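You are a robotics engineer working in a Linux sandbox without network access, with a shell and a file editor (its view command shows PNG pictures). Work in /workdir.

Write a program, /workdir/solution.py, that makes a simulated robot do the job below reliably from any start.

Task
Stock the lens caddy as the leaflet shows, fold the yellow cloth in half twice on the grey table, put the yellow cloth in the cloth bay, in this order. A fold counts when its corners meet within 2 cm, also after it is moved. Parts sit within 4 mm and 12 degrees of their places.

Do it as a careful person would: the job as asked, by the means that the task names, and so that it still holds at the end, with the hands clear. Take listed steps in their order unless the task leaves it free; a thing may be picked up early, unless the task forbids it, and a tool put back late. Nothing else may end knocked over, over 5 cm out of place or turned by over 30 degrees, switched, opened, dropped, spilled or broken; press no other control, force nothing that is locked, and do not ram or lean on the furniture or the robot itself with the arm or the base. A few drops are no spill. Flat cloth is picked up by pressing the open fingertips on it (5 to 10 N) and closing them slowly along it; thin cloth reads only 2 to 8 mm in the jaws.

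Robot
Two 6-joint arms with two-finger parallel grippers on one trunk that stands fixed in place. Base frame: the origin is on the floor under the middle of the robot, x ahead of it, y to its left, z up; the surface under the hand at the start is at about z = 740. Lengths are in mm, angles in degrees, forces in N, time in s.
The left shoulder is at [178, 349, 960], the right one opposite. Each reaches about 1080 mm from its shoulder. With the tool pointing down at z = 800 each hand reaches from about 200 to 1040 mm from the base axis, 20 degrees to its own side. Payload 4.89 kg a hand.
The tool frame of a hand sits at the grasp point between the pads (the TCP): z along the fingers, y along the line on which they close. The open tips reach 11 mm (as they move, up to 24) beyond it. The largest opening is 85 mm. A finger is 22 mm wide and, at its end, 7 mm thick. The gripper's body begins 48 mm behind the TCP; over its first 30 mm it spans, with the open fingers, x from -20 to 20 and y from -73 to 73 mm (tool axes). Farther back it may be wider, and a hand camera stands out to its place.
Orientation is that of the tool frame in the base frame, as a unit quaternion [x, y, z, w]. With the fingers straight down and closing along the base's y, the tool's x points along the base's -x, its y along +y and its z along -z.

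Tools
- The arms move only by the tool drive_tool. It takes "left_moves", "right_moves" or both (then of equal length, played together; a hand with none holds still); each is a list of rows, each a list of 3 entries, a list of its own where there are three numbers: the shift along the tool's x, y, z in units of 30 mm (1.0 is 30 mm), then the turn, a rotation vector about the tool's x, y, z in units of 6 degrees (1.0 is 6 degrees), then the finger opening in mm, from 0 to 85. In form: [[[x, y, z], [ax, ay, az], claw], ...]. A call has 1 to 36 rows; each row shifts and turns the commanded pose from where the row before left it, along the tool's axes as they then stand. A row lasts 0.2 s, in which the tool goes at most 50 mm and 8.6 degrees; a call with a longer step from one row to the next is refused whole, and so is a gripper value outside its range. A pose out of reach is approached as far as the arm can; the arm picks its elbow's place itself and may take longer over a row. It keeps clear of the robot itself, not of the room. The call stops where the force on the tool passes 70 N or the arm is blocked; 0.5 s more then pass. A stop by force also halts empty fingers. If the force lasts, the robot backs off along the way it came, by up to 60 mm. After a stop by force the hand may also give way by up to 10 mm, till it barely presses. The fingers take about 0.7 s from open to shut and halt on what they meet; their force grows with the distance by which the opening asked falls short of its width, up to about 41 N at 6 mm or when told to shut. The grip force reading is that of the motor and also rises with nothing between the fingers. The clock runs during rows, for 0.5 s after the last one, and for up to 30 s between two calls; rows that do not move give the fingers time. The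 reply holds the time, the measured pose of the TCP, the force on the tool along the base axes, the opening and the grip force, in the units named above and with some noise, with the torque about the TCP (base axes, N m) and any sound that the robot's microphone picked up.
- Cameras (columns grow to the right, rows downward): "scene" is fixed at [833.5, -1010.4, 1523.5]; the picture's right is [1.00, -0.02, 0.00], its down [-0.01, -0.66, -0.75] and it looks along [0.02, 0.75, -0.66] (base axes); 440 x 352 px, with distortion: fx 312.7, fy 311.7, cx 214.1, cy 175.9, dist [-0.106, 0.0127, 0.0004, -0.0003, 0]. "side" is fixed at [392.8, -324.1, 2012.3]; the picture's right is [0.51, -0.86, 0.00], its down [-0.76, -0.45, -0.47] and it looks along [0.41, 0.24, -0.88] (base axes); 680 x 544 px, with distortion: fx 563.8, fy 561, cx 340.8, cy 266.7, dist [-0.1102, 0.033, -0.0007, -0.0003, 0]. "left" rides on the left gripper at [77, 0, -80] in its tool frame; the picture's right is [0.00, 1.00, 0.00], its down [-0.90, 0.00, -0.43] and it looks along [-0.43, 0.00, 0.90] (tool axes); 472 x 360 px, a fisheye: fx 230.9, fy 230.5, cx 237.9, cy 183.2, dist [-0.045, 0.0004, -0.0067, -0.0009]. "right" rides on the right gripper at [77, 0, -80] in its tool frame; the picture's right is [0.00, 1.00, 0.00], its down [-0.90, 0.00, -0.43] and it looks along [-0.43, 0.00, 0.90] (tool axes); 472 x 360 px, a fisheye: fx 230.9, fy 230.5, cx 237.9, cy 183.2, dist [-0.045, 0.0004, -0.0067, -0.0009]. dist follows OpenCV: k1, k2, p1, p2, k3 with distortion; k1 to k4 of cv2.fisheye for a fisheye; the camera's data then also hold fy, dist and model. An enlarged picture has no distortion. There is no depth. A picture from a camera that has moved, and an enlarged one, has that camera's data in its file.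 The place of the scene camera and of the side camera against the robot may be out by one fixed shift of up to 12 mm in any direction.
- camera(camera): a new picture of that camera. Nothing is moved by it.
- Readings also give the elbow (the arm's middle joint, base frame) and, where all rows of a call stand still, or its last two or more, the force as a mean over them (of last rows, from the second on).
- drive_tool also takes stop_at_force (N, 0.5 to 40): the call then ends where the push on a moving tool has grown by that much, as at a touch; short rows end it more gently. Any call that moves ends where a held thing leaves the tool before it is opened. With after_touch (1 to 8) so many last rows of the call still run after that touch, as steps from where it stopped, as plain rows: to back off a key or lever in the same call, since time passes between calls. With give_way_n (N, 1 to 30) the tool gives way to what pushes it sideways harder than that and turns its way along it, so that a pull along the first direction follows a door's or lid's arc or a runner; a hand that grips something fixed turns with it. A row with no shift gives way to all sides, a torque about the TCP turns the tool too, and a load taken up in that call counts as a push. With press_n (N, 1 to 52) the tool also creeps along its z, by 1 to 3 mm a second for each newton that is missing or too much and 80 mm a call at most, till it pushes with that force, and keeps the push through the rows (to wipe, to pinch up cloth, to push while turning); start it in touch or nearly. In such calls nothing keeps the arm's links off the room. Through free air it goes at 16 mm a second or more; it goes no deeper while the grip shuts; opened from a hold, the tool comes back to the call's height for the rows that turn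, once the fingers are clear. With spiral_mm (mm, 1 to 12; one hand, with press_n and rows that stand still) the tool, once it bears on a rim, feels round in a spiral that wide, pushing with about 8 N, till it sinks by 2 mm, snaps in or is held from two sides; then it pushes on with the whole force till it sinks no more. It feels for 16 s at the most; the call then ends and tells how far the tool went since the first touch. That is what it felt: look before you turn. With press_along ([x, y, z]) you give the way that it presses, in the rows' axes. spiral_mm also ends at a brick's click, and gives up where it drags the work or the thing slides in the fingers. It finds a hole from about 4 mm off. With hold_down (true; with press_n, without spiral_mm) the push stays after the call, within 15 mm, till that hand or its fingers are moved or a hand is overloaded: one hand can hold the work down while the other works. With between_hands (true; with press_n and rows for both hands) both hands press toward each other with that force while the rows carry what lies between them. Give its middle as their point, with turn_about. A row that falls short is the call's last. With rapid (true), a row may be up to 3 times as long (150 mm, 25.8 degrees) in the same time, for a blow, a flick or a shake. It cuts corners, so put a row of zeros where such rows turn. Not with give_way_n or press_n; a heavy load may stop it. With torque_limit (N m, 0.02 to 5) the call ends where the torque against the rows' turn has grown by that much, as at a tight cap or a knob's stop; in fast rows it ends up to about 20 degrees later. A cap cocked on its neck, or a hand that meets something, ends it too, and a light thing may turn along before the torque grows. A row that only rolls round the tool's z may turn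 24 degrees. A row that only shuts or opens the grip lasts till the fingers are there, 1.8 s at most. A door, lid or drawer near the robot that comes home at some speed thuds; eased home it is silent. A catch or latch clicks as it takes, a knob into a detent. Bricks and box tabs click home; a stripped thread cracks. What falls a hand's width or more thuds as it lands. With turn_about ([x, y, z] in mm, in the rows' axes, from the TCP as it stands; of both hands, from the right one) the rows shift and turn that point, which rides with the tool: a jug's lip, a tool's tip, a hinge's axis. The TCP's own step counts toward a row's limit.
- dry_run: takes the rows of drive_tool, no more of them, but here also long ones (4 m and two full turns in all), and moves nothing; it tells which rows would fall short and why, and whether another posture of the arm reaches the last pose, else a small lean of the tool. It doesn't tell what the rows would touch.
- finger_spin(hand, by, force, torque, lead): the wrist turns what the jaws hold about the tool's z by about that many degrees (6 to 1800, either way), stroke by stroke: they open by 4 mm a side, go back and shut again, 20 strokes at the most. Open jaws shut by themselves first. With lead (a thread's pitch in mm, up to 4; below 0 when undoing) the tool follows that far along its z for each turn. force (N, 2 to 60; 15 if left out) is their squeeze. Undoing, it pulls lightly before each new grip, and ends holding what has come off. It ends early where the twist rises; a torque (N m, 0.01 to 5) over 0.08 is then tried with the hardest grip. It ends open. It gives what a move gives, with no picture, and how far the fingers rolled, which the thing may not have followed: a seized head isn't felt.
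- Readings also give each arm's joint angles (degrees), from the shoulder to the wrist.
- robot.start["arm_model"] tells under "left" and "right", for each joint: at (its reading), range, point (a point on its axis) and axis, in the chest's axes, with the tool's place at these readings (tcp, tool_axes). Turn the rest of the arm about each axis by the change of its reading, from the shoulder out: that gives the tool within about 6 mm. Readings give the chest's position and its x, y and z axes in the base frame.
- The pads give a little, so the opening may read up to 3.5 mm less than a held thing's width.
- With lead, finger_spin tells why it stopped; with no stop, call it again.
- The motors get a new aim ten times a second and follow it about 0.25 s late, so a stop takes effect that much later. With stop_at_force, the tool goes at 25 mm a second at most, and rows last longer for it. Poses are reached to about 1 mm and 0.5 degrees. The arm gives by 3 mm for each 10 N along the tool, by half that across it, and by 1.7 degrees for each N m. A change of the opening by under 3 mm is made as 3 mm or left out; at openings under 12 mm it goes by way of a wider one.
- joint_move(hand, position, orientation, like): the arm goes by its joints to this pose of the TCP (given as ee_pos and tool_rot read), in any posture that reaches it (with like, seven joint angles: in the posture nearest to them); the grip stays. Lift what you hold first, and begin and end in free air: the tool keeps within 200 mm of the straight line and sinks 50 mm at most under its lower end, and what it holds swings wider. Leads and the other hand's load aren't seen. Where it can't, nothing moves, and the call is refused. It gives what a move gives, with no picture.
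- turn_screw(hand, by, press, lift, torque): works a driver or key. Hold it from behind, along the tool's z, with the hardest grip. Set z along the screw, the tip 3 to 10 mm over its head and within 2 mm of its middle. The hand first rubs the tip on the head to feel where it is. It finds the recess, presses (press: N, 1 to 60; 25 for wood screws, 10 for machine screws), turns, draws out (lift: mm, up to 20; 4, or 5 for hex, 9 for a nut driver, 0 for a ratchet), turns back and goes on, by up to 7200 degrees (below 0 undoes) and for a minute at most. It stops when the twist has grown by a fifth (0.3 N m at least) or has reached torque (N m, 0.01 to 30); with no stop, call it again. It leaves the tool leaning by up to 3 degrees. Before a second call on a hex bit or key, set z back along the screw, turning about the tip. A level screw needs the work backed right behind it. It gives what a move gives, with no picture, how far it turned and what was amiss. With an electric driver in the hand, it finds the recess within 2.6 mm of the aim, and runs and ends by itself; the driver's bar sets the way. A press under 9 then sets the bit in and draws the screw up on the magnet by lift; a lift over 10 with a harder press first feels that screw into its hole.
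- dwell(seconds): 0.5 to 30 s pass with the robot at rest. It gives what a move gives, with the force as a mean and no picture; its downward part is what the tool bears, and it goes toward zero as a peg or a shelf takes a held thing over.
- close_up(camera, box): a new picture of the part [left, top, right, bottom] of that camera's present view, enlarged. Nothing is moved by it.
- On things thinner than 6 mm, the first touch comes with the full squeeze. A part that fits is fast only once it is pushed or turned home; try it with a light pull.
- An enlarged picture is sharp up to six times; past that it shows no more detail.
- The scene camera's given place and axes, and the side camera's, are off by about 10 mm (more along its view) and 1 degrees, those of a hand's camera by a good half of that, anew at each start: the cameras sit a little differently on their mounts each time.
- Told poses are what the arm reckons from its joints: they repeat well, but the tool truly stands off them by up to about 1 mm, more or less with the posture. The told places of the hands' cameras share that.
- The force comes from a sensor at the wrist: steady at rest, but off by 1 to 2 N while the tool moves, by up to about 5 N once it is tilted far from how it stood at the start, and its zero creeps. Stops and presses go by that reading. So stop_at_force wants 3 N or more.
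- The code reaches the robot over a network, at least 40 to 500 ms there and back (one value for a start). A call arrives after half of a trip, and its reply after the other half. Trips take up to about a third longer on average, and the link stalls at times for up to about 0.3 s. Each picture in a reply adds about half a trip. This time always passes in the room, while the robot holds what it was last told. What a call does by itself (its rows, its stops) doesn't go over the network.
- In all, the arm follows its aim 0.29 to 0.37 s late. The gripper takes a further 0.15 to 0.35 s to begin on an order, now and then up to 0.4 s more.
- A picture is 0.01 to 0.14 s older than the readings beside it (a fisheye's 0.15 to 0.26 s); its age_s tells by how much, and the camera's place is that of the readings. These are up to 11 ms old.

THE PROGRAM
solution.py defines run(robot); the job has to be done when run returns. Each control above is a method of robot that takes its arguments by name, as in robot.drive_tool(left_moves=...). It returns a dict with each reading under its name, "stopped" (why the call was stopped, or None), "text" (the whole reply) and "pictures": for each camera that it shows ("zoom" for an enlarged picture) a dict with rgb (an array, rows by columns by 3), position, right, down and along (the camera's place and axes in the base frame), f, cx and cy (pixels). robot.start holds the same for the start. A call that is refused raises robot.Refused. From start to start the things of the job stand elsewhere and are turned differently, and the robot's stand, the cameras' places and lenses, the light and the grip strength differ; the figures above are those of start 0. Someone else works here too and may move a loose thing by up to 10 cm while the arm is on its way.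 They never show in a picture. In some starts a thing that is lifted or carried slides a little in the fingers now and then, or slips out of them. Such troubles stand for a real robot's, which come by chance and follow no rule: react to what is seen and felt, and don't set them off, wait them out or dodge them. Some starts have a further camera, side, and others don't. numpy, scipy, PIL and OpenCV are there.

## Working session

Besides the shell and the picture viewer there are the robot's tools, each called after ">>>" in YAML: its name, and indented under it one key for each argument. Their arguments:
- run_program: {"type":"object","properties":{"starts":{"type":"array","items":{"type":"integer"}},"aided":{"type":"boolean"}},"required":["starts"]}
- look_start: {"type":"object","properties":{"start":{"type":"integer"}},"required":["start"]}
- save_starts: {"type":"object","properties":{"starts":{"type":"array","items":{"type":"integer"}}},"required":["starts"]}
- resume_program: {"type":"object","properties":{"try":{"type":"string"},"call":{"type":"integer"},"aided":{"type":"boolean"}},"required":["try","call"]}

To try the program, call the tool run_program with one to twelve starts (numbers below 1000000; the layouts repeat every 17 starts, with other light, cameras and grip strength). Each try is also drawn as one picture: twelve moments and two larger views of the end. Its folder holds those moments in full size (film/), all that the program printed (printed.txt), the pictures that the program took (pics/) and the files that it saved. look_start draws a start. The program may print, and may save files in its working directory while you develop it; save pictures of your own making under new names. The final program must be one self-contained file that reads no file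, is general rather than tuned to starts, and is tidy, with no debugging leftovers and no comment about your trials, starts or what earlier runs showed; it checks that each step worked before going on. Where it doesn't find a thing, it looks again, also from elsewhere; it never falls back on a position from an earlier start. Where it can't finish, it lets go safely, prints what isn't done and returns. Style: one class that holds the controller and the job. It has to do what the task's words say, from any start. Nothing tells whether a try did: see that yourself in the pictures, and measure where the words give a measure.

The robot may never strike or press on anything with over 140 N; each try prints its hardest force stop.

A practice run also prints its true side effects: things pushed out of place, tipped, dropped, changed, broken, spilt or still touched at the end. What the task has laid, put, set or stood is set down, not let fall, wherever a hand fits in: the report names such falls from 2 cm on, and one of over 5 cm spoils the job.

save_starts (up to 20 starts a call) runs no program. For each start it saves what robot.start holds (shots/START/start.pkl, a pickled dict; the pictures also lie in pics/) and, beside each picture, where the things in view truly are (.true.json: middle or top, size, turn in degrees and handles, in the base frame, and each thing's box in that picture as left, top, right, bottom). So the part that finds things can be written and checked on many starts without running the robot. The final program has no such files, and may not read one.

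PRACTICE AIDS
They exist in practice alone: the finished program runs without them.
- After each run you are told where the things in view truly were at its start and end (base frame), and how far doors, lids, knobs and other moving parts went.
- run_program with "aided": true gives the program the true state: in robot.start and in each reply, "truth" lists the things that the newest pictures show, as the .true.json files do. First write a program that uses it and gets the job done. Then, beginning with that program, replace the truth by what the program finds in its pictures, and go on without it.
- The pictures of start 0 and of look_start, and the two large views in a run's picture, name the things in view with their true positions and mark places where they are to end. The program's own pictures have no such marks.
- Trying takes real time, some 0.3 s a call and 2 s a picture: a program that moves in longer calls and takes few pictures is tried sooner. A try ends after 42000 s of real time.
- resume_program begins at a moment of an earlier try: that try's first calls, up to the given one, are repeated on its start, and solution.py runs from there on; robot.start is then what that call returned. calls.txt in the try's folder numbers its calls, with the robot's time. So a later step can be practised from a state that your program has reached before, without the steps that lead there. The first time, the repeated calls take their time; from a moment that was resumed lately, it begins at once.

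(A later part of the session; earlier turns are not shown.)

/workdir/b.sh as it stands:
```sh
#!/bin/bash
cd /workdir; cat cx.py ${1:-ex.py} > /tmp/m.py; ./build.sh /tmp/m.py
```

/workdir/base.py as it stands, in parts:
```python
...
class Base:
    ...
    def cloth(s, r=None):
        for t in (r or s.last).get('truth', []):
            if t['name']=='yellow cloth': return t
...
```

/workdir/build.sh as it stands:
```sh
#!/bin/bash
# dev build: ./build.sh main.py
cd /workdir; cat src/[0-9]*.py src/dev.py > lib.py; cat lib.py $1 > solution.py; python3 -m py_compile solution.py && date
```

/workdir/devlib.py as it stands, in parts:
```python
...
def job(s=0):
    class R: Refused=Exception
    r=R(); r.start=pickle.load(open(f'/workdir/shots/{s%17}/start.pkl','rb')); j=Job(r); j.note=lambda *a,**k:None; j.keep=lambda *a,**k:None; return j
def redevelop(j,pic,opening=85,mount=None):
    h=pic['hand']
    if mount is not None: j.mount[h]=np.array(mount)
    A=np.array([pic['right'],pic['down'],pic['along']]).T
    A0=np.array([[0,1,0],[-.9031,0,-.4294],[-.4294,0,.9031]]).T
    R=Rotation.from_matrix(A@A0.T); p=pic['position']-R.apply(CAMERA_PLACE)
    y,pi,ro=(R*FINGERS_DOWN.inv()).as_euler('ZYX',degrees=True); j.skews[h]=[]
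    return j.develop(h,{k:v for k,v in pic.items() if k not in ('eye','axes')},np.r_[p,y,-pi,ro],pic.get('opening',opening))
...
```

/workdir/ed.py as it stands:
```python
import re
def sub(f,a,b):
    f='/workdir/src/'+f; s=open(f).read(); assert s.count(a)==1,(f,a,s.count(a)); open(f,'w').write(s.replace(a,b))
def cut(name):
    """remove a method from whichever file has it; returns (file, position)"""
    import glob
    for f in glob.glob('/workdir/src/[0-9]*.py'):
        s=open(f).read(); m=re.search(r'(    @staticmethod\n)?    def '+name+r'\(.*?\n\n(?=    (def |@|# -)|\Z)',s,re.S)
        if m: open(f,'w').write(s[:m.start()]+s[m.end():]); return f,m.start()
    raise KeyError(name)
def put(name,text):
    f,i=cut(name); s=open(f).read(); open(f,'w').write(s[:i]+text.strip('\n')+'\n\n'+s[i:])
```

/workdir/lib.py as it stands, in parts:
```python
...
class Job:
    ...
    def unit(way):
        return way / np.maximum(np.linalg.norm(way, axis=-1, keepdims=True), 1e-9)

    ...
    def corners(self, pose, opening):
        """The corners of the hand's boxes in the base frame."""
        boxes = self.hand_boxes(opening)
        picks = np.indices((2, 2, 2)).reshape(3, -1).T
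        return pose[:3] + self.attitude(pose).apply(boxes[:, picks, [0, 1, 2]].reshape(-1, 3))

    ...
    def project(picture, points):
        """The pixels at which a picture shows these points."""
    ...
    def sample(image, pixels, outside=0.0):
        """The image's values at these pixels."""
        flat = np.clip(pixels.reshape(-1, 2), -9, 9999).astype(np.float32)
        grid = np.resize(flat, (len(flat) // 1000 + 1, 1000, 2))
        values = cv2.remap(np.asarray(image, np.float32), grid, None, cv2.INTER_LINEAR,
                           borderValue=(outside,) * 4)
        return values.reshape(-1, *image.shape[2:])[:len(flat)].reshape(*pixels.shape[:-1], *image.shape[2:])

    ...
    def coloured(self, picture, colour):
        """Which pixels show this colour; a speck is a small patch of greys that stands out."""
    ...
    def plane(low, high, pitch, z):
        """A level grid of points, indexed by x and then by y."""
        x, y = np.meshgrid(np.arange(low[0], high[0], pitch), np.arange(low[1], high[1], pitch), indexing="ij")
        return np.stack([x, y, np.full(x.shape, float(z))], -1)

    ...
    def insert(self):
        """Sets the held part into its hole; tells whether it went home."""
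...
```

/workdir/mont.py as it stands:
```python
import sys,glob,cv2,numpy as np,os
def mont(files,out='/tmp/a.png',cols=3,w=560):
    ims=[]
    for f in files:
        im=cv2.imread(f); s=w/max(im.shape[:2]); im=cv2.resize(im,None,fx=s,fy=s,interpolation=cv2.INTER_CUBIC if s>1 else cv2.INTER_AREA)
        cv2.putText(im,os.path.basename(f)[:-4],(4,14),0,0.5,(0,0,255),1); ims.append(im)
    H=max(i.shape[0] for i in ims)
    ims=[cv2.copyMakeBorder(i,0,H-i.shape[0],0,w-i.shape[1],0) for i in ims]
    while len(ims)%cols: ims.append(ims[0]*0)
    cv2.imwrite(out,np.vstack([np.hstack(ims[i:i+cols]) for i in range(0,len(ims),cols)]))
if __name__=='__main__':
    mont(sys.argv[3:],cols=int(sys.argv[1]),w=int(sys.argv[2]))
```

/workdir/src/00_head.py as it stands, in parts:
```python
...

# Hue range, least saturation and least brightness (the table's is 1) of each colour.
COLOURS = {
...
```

View /tmp/a.png

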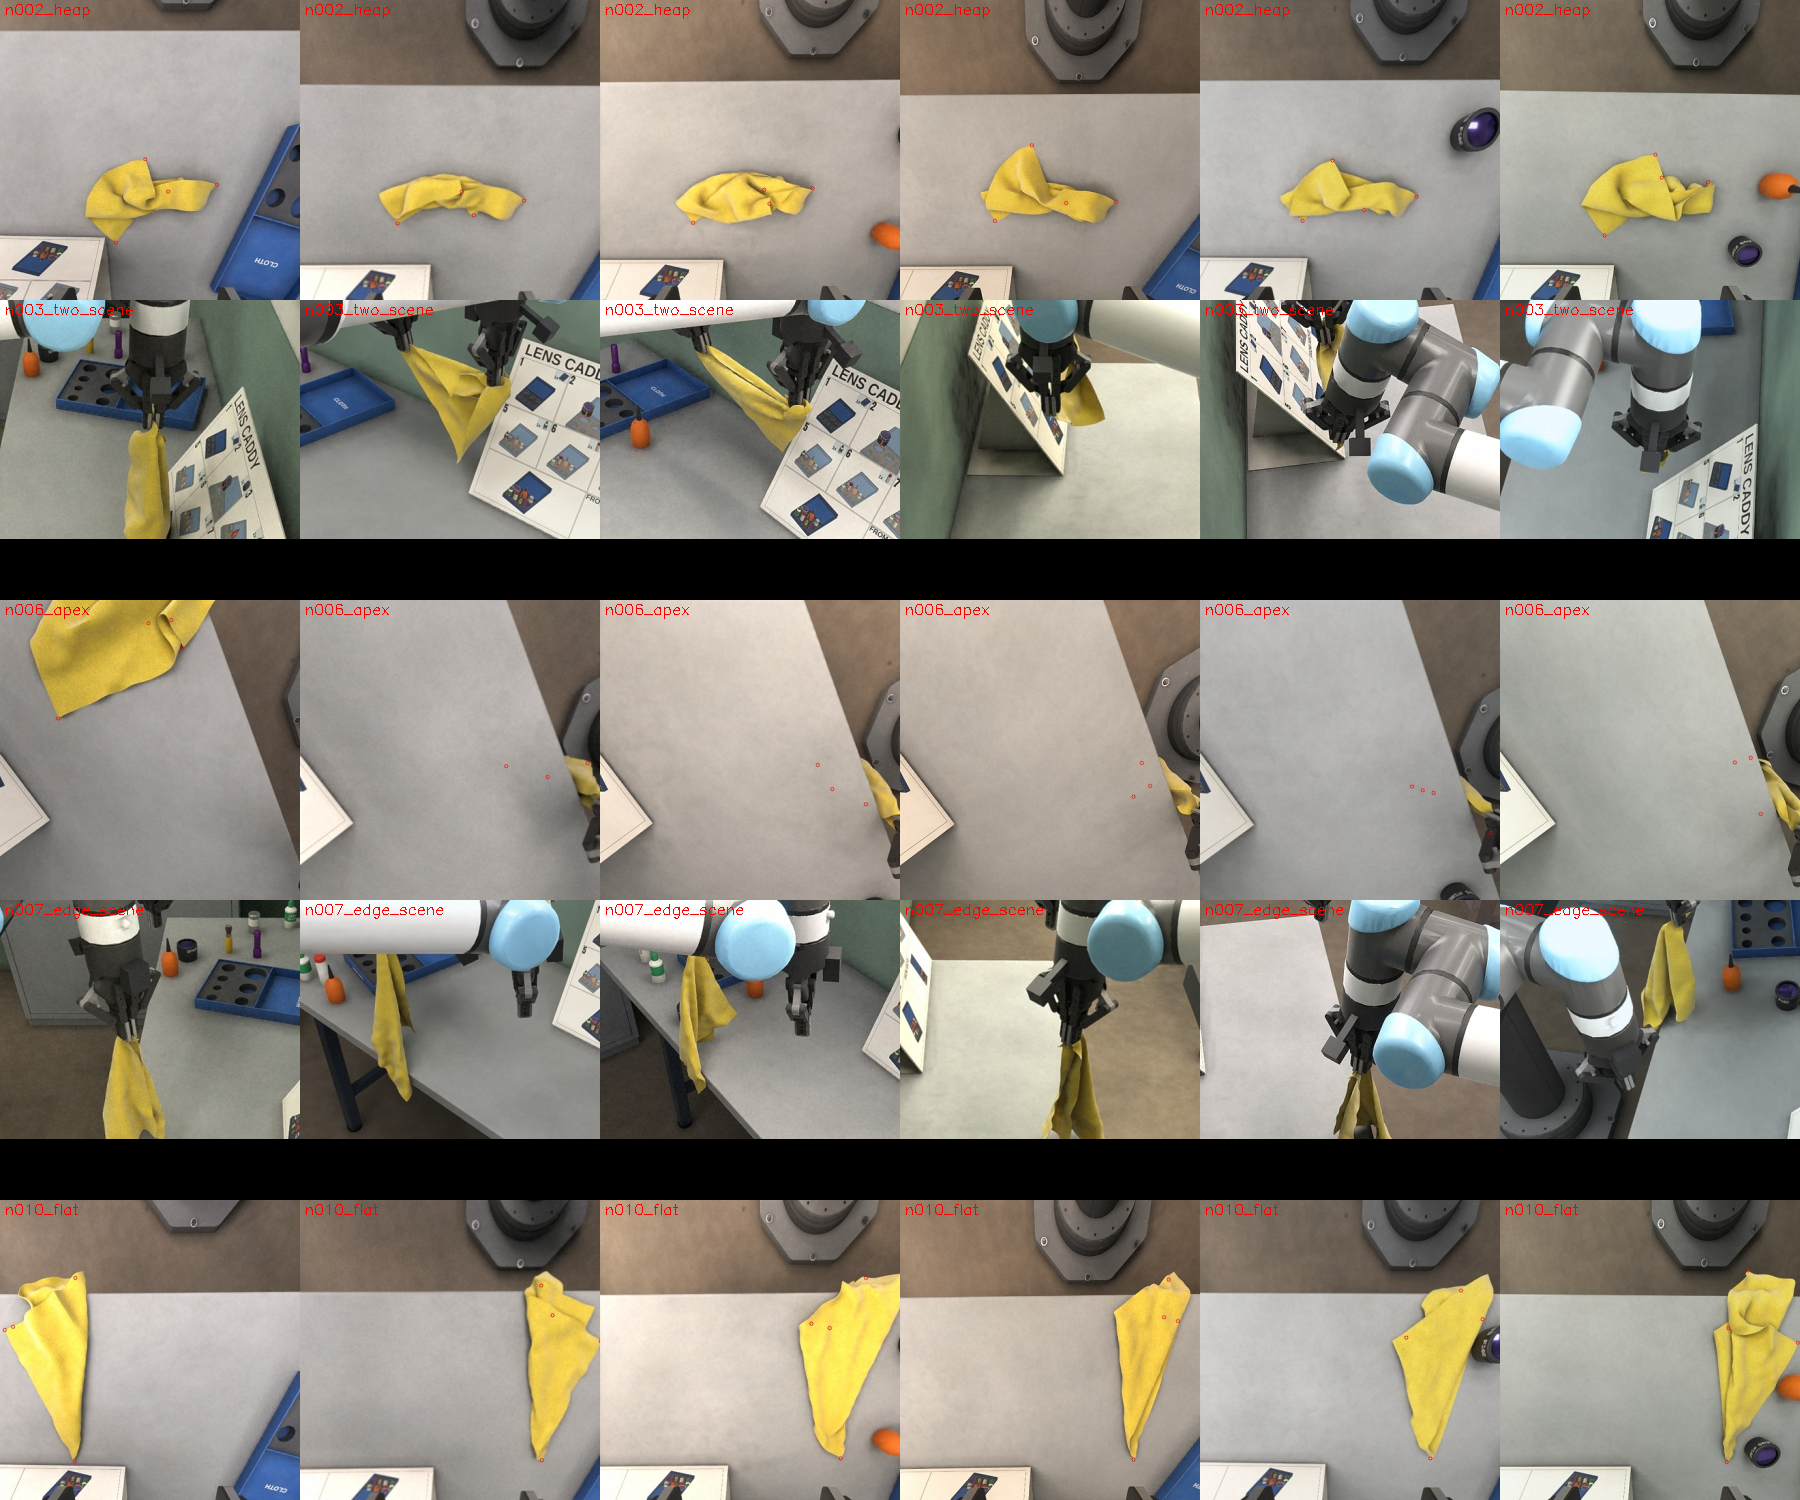

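View /workdir/start0/pics/000_scene.png

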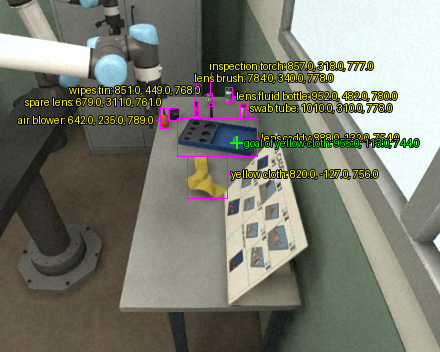

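```bash
cd /workdir && cat t11.py && python3 t11.py; which gcc cc g++ clang tcc; python3 -c "import numba" ; nproc
```

```text
from devlib import *
import json
ims=[]
for s in range(17):
    T={}
    for f in glob.glob(f'/workdir/shots/{s}/pics/*.true.json'):
        t=json.load(open(f)); t=t if isinstance(t,list) else t.get('things',t)
        for x in t: T[x['name']]=x
    tb=T['grey table']; tc=np.array(tb.get('top',tb.get('centre')))[:2]
    im=np.full((400,260,3),255,np.uint8); k=0.3
    P=lambda p:(int((p[0]-300)*k),int((560-p[1])*k))
    def rect(c,h,a,col):
        R=Job.turn(a); q=np.array([P(np.r_[c[:2],0]+R.apply([sx*h[0],sy*h[1],0])) for sx,sy in((1,1),(1,-1),(-1,-1),(-1,1))]); cv2.fillPoly(im,[q],col)
    rect(tc,(242,585),0,(200,200,200)); rect(tc+[144,-370],(96,210),0,(0,160,0))
    cd=T['lens caddy']; rect(np.array(cd['centre']),(91,158),cd['yaw'],(0,0,200))
    rect(np.array(cd['centre'])+Job.turn(cd['yaw']).apply([0,-86,0]),(91,72),cd['yaw'],(50,50,50))
    cl=T['yellow cloth']; cv2.fillPoly(im,[np.array([P(p) for p in cl['own_corners']])],(230,200,0))
    for n in PARTS:
        if n in T: cv2.circle(im,P(T[n]['centre']),4,(255,0,255),-1)
    for y in(420,-420): cv2.circle(im,P((60,y)),int(924*k),(255,0,0),1)
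    cv2.putText(im,str(s),(5,20),0,.6,(0,0,0),2); ims.append(im)
    print(s,tc,cd['centre'],cd['yaw'])
grid(ims,6)
0 [849. -55.] [888.0, 132.0, 754.0] -106.0
1 [ 699. -155.] [747.0, 116.0, 754.0] -105.0
2 [ 749. -155.] [814.0, 152.0, 754.0] -91.0
3 [799. -55.] [835.0, 209.0, 754.0] 176.0
4 [ 649. -105.] [705.0, 203.0, 754.0] -89.0
5 [ 799. -155.] [845.0, 166.0, 754.0] -86.0
6 [ 799. -105.] [796.0, 157.0, 754.0] -172.0
7 [ 649. -205.] [692.0, 111.0, 754.0] -92.0
8 [699. -55.] [745.0, 207.0, 754.0] -112.0
9 [ 699. -205.] [741.0, 44.0, 754.0] -82.0
10 [ 749. -155.] [810.0, 168.0, 754.0] -91.0
11 [ 749. -155.] [810.0, 74.0, 754.0] 164.0
12 [ 799. -205.] [828.0, 35.0, 754.0] -146.0
13 [ 799. -105.] [849.0, 214.0, 754.0] -86.0
14 [ 799. -155.] [804.0, 162.0, 754.0] -87.0
15 [ 799. -205.] [850.0, 51.0, 754.0] -180.0
16 [ 749. -105.] [754.0, 225.0, 754.0] -79.0
2which: no gcc in (/usr/local/sbin:/usr/local/bin:/usr/sbin:/usr/bin:/sbin:/bin)
which: no cc in (/usr/local/sbin:/usr/local/bin:/usr/sbin:/usr/bin:/sbin:/bin)
which: no g++ in (/usr/local/sbin:/usr/local/bin:/usr/sbin:/usr/bin:/sbin:/bin)
which: no clang in (/usr/local/sbin:/usr/local/bin:/usr/sbin:/usr/bin:/sbin:/bin)
which: no tcc in (/usr/local/sbin:/usr/local/bin:/usr/sbin:/usr/bin:/sbin:/bin)
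Traceback (most recent call last):
  File "<string>", line 1, in <module>
    import numba
ModuleNotFoundError: No module named 'numba'
```

View /tmp/a.png

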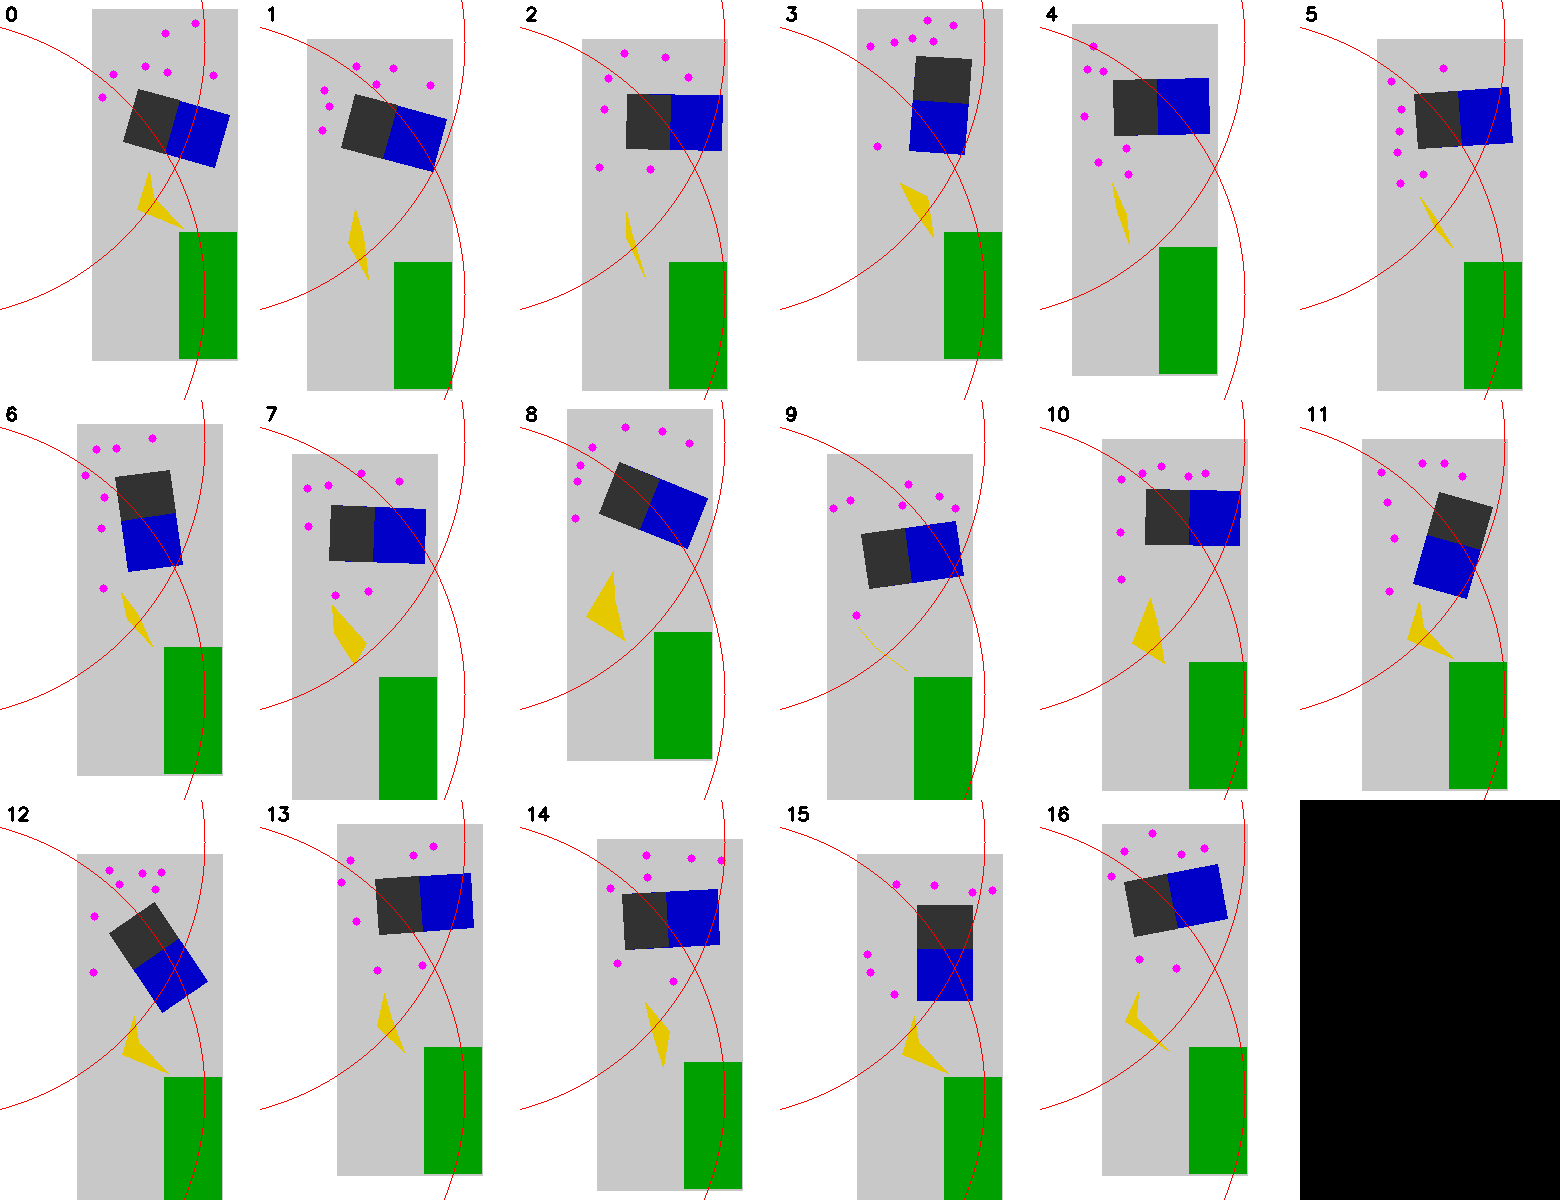

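```bash
cd /workdir
ls runs/01[123]*/k*.pkl | wc -l; ls runs/012_start0/ runs/011*/ | head -60; python3 - <<'E'
import pickle
d=pickle.load(open('/workdir/runs/013_start0/k009_flat.pkl','rb'))
p=d['p']; print({k:(v.shape if hasattr(v,'shape') else v) for k,v in p.items()}); print(d['t'])
E
```

```text
29
runs/011_start1/:
calls.txt
film
film.png
k010_tri.pkl
log.txt
n001_laid_scene.jpg
n002_laid_side.jpg
n003_tent_scene.jpg
n004_tent_side.jpg
n005_L.jpg
n006_R.jpg
n007_down_scene.jpg
n008_down_side.jpg
n009_tri.jpg
n011_apex_scene.jpg
n012_apex_side.jpg
pics
printed.txt
solution.py

runs/011_start10/:
calls.txt
film
film.png
k010_tri.pkl
log.txt
n001_laid_scene.jpg
n002_laid_side.jpg
n003_tent_scene.jpg
n004_tent_side.jpg
n005_L.jpg
n006_R.jpg
n007_down_scene.jpg
n008_down_side.jpg
n009_tri.jpg
n011_apex_scene.jpg
n012_apex_side.jpg
pics
printed.txt
solution.py

runs/011_start14/:
calls.txt
film
film.png
k010_tri.pkl
log.txt
n001_laid_scene.jpg
n002_laid_side.jpg
n003_tent_scene.jpg
n004_tent_side.jpg
n005_L.jpg
n006_R.jpg
n007_down_scene.jpg
n008_down_side.jpg
n009_tri.jpg
n011_apex_scene.jpg
n012_apex_side.jpg
pics
{'position': (3,), 'right': (3,), 'down': (3,), 'along': (3,), 'f': 301.6, 'cx': 239.8, 'cy': 390.2, 'age_s': 0.175, 'rgb': (472, 472, 3), 'hand': 'right', 'opening': 85.3, 'eye': (3,), 'axes': (3, 3)}
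{'name': 'yellow cloth', 'centre': [697.0, -323.0, 744.0], 'corners': [[591.0, -350.0, 740.0], [888.0, -328.0, 743.0], [888.0, -328.0, 743.0], [571.0, -266.0, 721.0]], 'top_z': 768.0, 'own_corners': [[566.0, -294.0, 678.0], [645.0, -383.0, 741.0], [888.0, -328.0, 743.0], [649.0, -397.0, 742.0]], 'lies_open': 0.39}ls: cannot access 'runs/012_start0/': No such file or directory
```

```bash
cd /workdir && python3 mont.py 6 300 runs/012_start*/n*_{heap,apex,flat,laid,fold1,top}*.jpg runs/013_start*/n*fold1.jpg 2>&1 | tail -3; ls runs/012_start1/ runs/012_start2
```

```text
    im=cv2.imread(f); s=w/max(im.shape[:2]); im=cv2.resize(im,None,fx=s,fy=s,interpolation=cv2.INTER_CUBIC if s>1 else cv2.INTER_AREA)
                              ^^^^^^^^
AttributeError: 'NoneType' object has no attribute 'shape'
runs/012_start1/:
calls.txt
film
film.png
k012_tri.pkl
log.txt
n001_hang_scene.jpg
n002_hang_side.jpg
n003_laid_scene.jpg
n004_laid_side.jpg
n005_tent_scene.jpg
n006_tent_side.jpg
n007_L.jpg
n008_R.jpg
n009_down_scene.jpg
n010_down_side.jpg
n011_tri.jpg
n013_apex_scene.jpg
n014_apex_side.jpg
pics
printed.txt
solution.py

runs/012_start2:
calls.txt
film
film.png
k012_tri.pkl
log.txt
n001_hang_scene.jpg
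n002_hang_side.jpg
n003_laid_scene.jpg
n004_laid_side.jpg
n005_tent_scene.jpg
n006_tent_side.jpg
n007_L.jpg
n008_R.jpg
n009_down_scene.jpg
n010_down_side.jpg
n011_tri.jpg
n013_apex_scene.jpg
n014_apex_side.jpg
pics
printed.txt
solution.py
```

```bash
cd /workdir && cat > src/60_cloth_see.py <<'E'
    # ---------------------------------------------------------- seeing the cloth

    def trace(self, picture, middle):
        """The cloth as a picture shows it from above, mapped at 1 mm to the pixel round a place; or None.

        depth is the distance from its outline, positive inside, and rough how much it is creased.
        """
        grid = self.plane(middle - 280, middle + 280, 1.0, middle[2])
        pixels = self.project(picture, grid)
        tone = self.sample(picture["tone"], pixels)
        yellow = self.sample(self.coloured(picture, "yellow"), pixels) > 0.5
        patches, count = ndimage.label(ndimage.binary_opening(ndimage.binary_closing(yellow, iterations=2)))
        sizes = np.bincount(patches.ravel(), minlength=2)[1:]
        if sizes.max() < 0.07 * CLOTH ** 2:
            return None
        mask = ndimage.binary_fill_holes(patches == 1 + sizes.argmax())
        tint = 1 - tone[..., 2] / np.maximum(tone[..., 0], 0.05)
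        mask = (ndimage.binary_erosion(mask, iterations=3)
                | ndimage.binary_dilation(mask, iterations=2) & (tint > 0.62 * np.median(tint[mask])))
        mask = ndimage.gaussian_filter(mask.astype(float), 1.0) > 0.5
        outline = max(cv2.findContours(mask.astype(np.uint8), cv2.RETR_EXTERNAL, cv2.CHAIN_APPROX_NONE)[0], key=len)
        outline = ndimage.gaussian_filter1d(outline[:, 0, ::-1].astype(float), 1.5, axis=0, mode="wrap")
        run = np.cumsum(np.linalg.norm(outline - np.roll(outline, 1, 0), axis=1))
        outline = np.stack([np.interp(np.arange(0, run[-1], 1.0), run, axis, period=run[-1]) for axis in outline.T], -1)
        depth = ndimage.distance_transform_edt(mask) - ndimage.distance_transform_edt(~mask)
        shade = np.log(tone[..., :2].mean(-1) + 0.05)
        rough = ndimage.gaussian_gradient_magnitude(shade, 2.0) * (depth > 5)
        shown = ndimage.binary_erosion(self.sample(picture["open"], pixels) > 0.99)
        return dict(origin=grid[0, 0, :2], depth=depth, rough=rough, outline=outline + grid[0, 0, :2],
                    middle=grid[mask].mean(0), area=mask.sum() / CLOTH ** 2, whole=shown[depth > -4].all(), tone=tone)

    def mapped(self, cloth, key, points):
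        """The values of one of the cloth's maps at these points."""
        return self.sample(cloth[key], (np.asarray(points)[..., :2] - cloth["origin"])[..., ::-1], -300.0)

    def vertices(self, cloth):
        """The outline's corners. Each has its place, angle, two straight sides and how clean a corner it is."""
        outline = cloth["outline"]
        ahead, behind = (self.unit(np.roll(outline, shift, 0) - outline) for shift in (-22, 22))
        angles = np.degrees(np.arccos(np.clip(np.sum(ahead * behind, -1), -1, 1)))
        angles[self.mapped(cloth, "depth", outline + 11 * (ahead + behind)) < 0] = 180
        found = []
        for index in np.flatnonzero((angles == ndimage.minimum_filter1d(angles, 41, mode="wrap")) & (angles < 145)):
            place, ways, ends = outline[index], [], []
            for way in (1, -1):
                side = np.roll(outline, -index, 0)[::way][4:int(1.1 * CLOTH)]
                ways.append(self.unit(side[30:50].mean(0) - side[:12].mean(0)))
                lengths = [length for length in range(10, len(side), 3)
                           if self.bow(side[:length]) < 2.5 + 0.035 * length]
                ends.append(side[max(lengths, default=10)])
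            angle = np.degrees(np.arccos(ways[0] @ ways[1]))
            patch = self.plane((6, 6), (56, 56), 2.0, 0)[..., :2].reshape(-1, 2)
            rough = np.percentile(self.mapped(cloth, "rough", place + patch[patch.sum(1) < 70] @ ways), 95)
            runs = np.linalg.norm(ends - place, axis=1)
            clean = np.exp(-((angle - 90) / 24) ** 2 - (rough / 0.022) ** 2) * min(1.0, runs.min() / 60)
            found.append(dict(place=place, angle=angle, ways=ways, ends=ends, runs=runs, clean=clean, rough=rough))
        return found

    def bow(self, line):
        """How far a line of points strays from the chord between its ends."""
        along = self.unit(line[-1] - line[0])
        return np.abs((line - line[0]) @ [-along[1], along[0]]).max()

E
python3 - <<'E'
import sys; sys.path.insert(0,'/workdir')
from ed import *
sub('/workdir/src/00_head.py','''# Hue range, least''','''# The cloth's side, and the opening with which the fingertips are set on it.
CLOTH, PINCH = 250.0, 35.0

# Hue range, least''')
E
./b.sh; cat > t13.py <<'E'
from devlib import *
def show(j,c,t=None,vs=None,size=380):
    im=np.clip(c['tone']*170,0,255).astype(np.uint8).copy()
    P=lambda p:tuple(int(round(v)) for v in (np.array(p[:2])-c['origin'])[::-1])
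    if t is not None:
        for q in t['own_corners']: cv2.circle(im,P(q),3,(255,0,0),-1)
    for v in vs or []:
        cv2.circle(im,P(v['place']),6,(0,0,255),1)
        for e in v['ends']: cv2.line(im,P(v['place']),P(e),(0,120,255),1)
        cv2.putText(im,'%d %.1f %d'%(v['angle'],v['clean'],v['rough']*1000),P(v['place']+[-6,-30]),0,.45,(0,0,0),1,cv2.LINE_AA)
    m=P(c['middle']); im=cv2.getRectSubPix(im,(size,size),m); cv2.putText(im,'%.2f %s'%(c['area'],c['whole']),(3,15),0,.5,(0,0,200),1)
    return im
if __name__=='__main__':
    ims=[]
    for f in sorted(sum([glob.glob(a) for a in sys.argv[1:]],[])):
        d=pickle.load(open(f,'rb')); j=job(0)
        p=d['p']; eye,axes=p['eye'],p['axes']; p=redevelop(j,p); p['eye'],p['axes']=eye,axes
        c=j.trace(p,np.r_[d['t']['centre'][:2],742.])
        if c is None: continue
        ims.append(show(j,c,d['t'],j.vertices(c)))
    grid(ims[:25],5)
E
python3 t13.py 'runs/01[123]*/k*.pkl'
```

```text
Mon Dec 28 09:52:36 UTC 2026Traceback (most recent call last):
  File "<stdin>", line 3, in <module>
  File "/workdir/ed.py", line 3, in sub
    f='/workdir/src/'+f; s=open(f).read(); assert s.count(a)==1,(f,a,s.count(a)); open(f,'w').write(s.replace(a,b))
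                           ~~~~^^^
FileNotFoundError: [Errno 2] No such file or directory: '/workdir/src//workdir/src/00_head.py'
Traceback (most recent call last):
  File "/workdir/t13.py", line 18, in <module>
    c=j.trace(p,np.r_[d['t']['centre'][:2],742.])
  File "/workdir/lib.py", line 1292, in trace
    if sizes.max() < 0.07 * CLOTH ** 2:
                            ^^^^^
NameError: name 'CLOTH' is not defined
```

View /tmp/a.png

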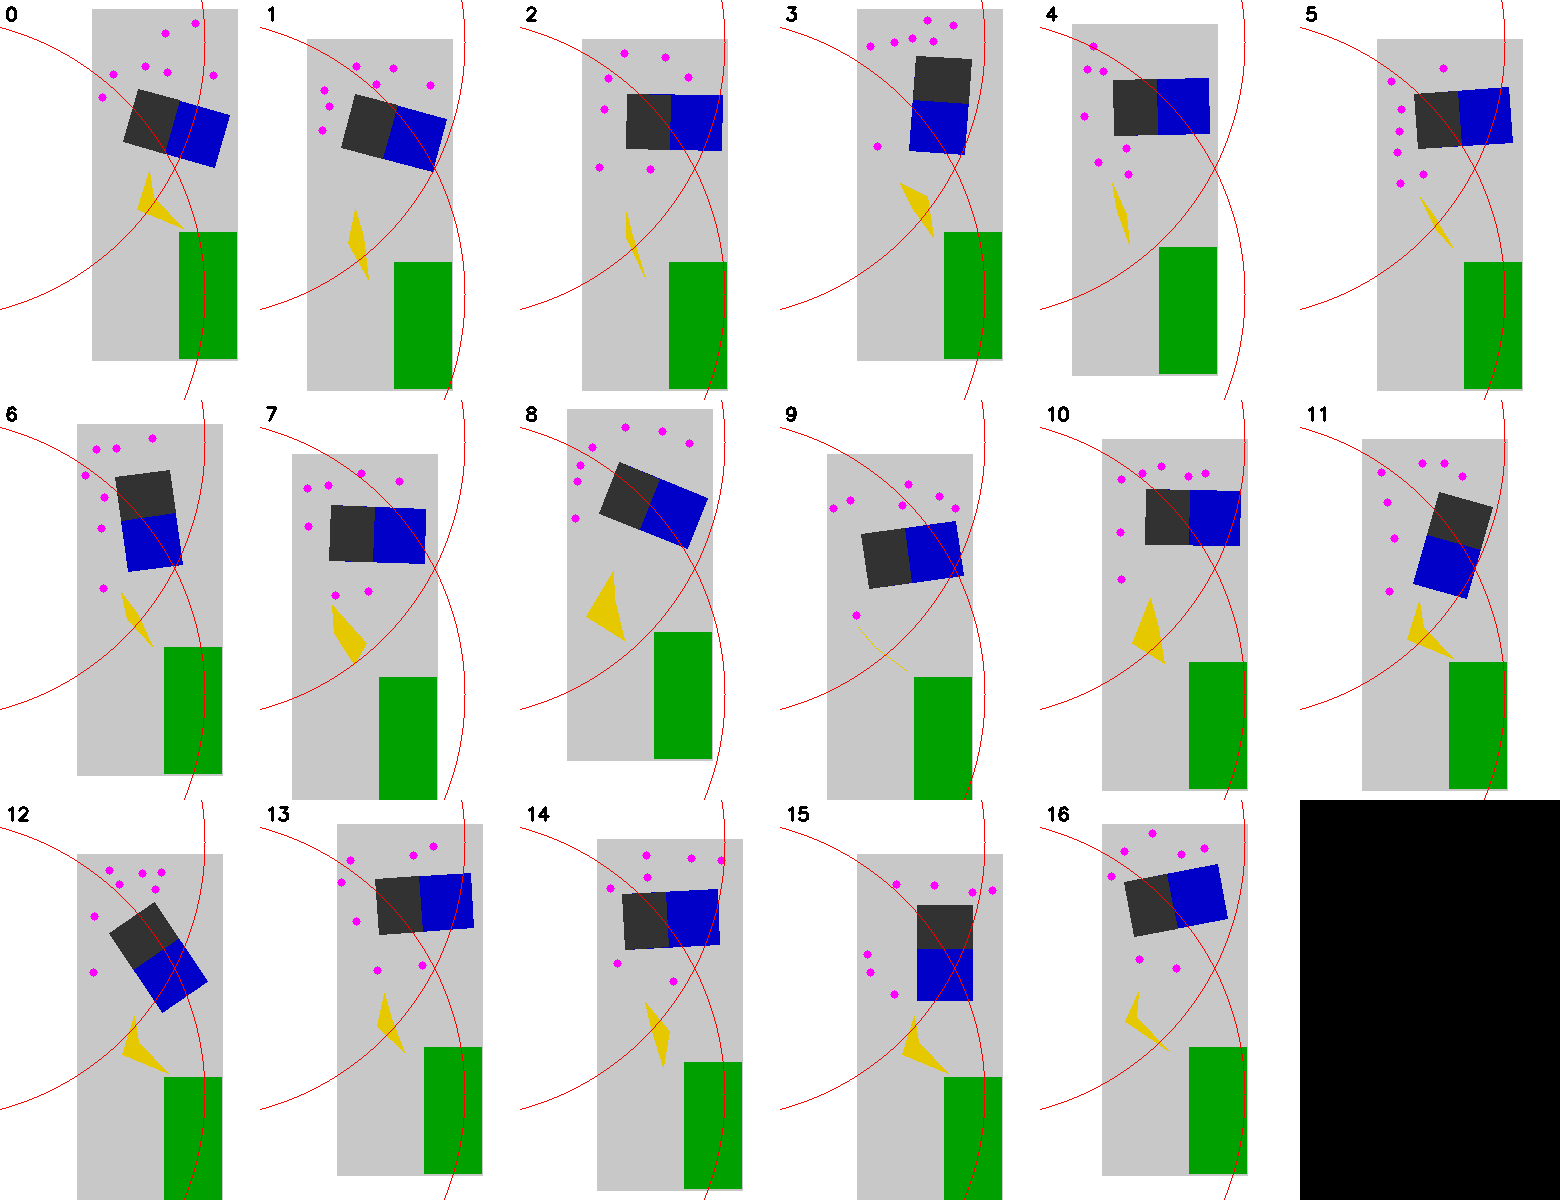

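```bash
cd /workdir && cat ed.py; python3 - <<'E'
import sys; sys.path.insert(0,'/workdir')
from ed import *
sub('00_head.py','''# Hue range, least''','''# The cloth's side, and the opening with which the fingertips are set on it.
CLOTH, PINCH = 250.0, 35.0

# Hue range, least''')
E
./b.sh; python3 t13.py 'runs/01[123]*/k*.pkl' && echo ok
```

```text
import re
def sub(f,a,b):
    f='/workdir/src/'+f; s=open(f).read(); assert s.count(a)==1,(f,a,s.count(a)); open(f,'w').write(s.replace(a,b))
def cut(name):
    """remove a method from whichever file has it; returns (file, position)"""
    import glob
    for f in glob.glob('/workdir/src/[0-9]*.py'):
        s=open(f).read(); m=re.search(r'(    @staticmethod\n)?    def '+name+r'\(.*?\n\n(?=    (def |@|# -)|\Z)',s,re.S)
        if m: open(f,'w').write(s[:m.start()]+s[m.end():]); return f,m.start()
    raise KeyError(name)
def put(name,text):
    f,i=cut(name); s=open(f).read(); open(f,'w').write(s[:i]+text.strip('\n')+'\n\n'+s[i:])
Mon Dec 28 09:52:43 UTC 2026
ok
```

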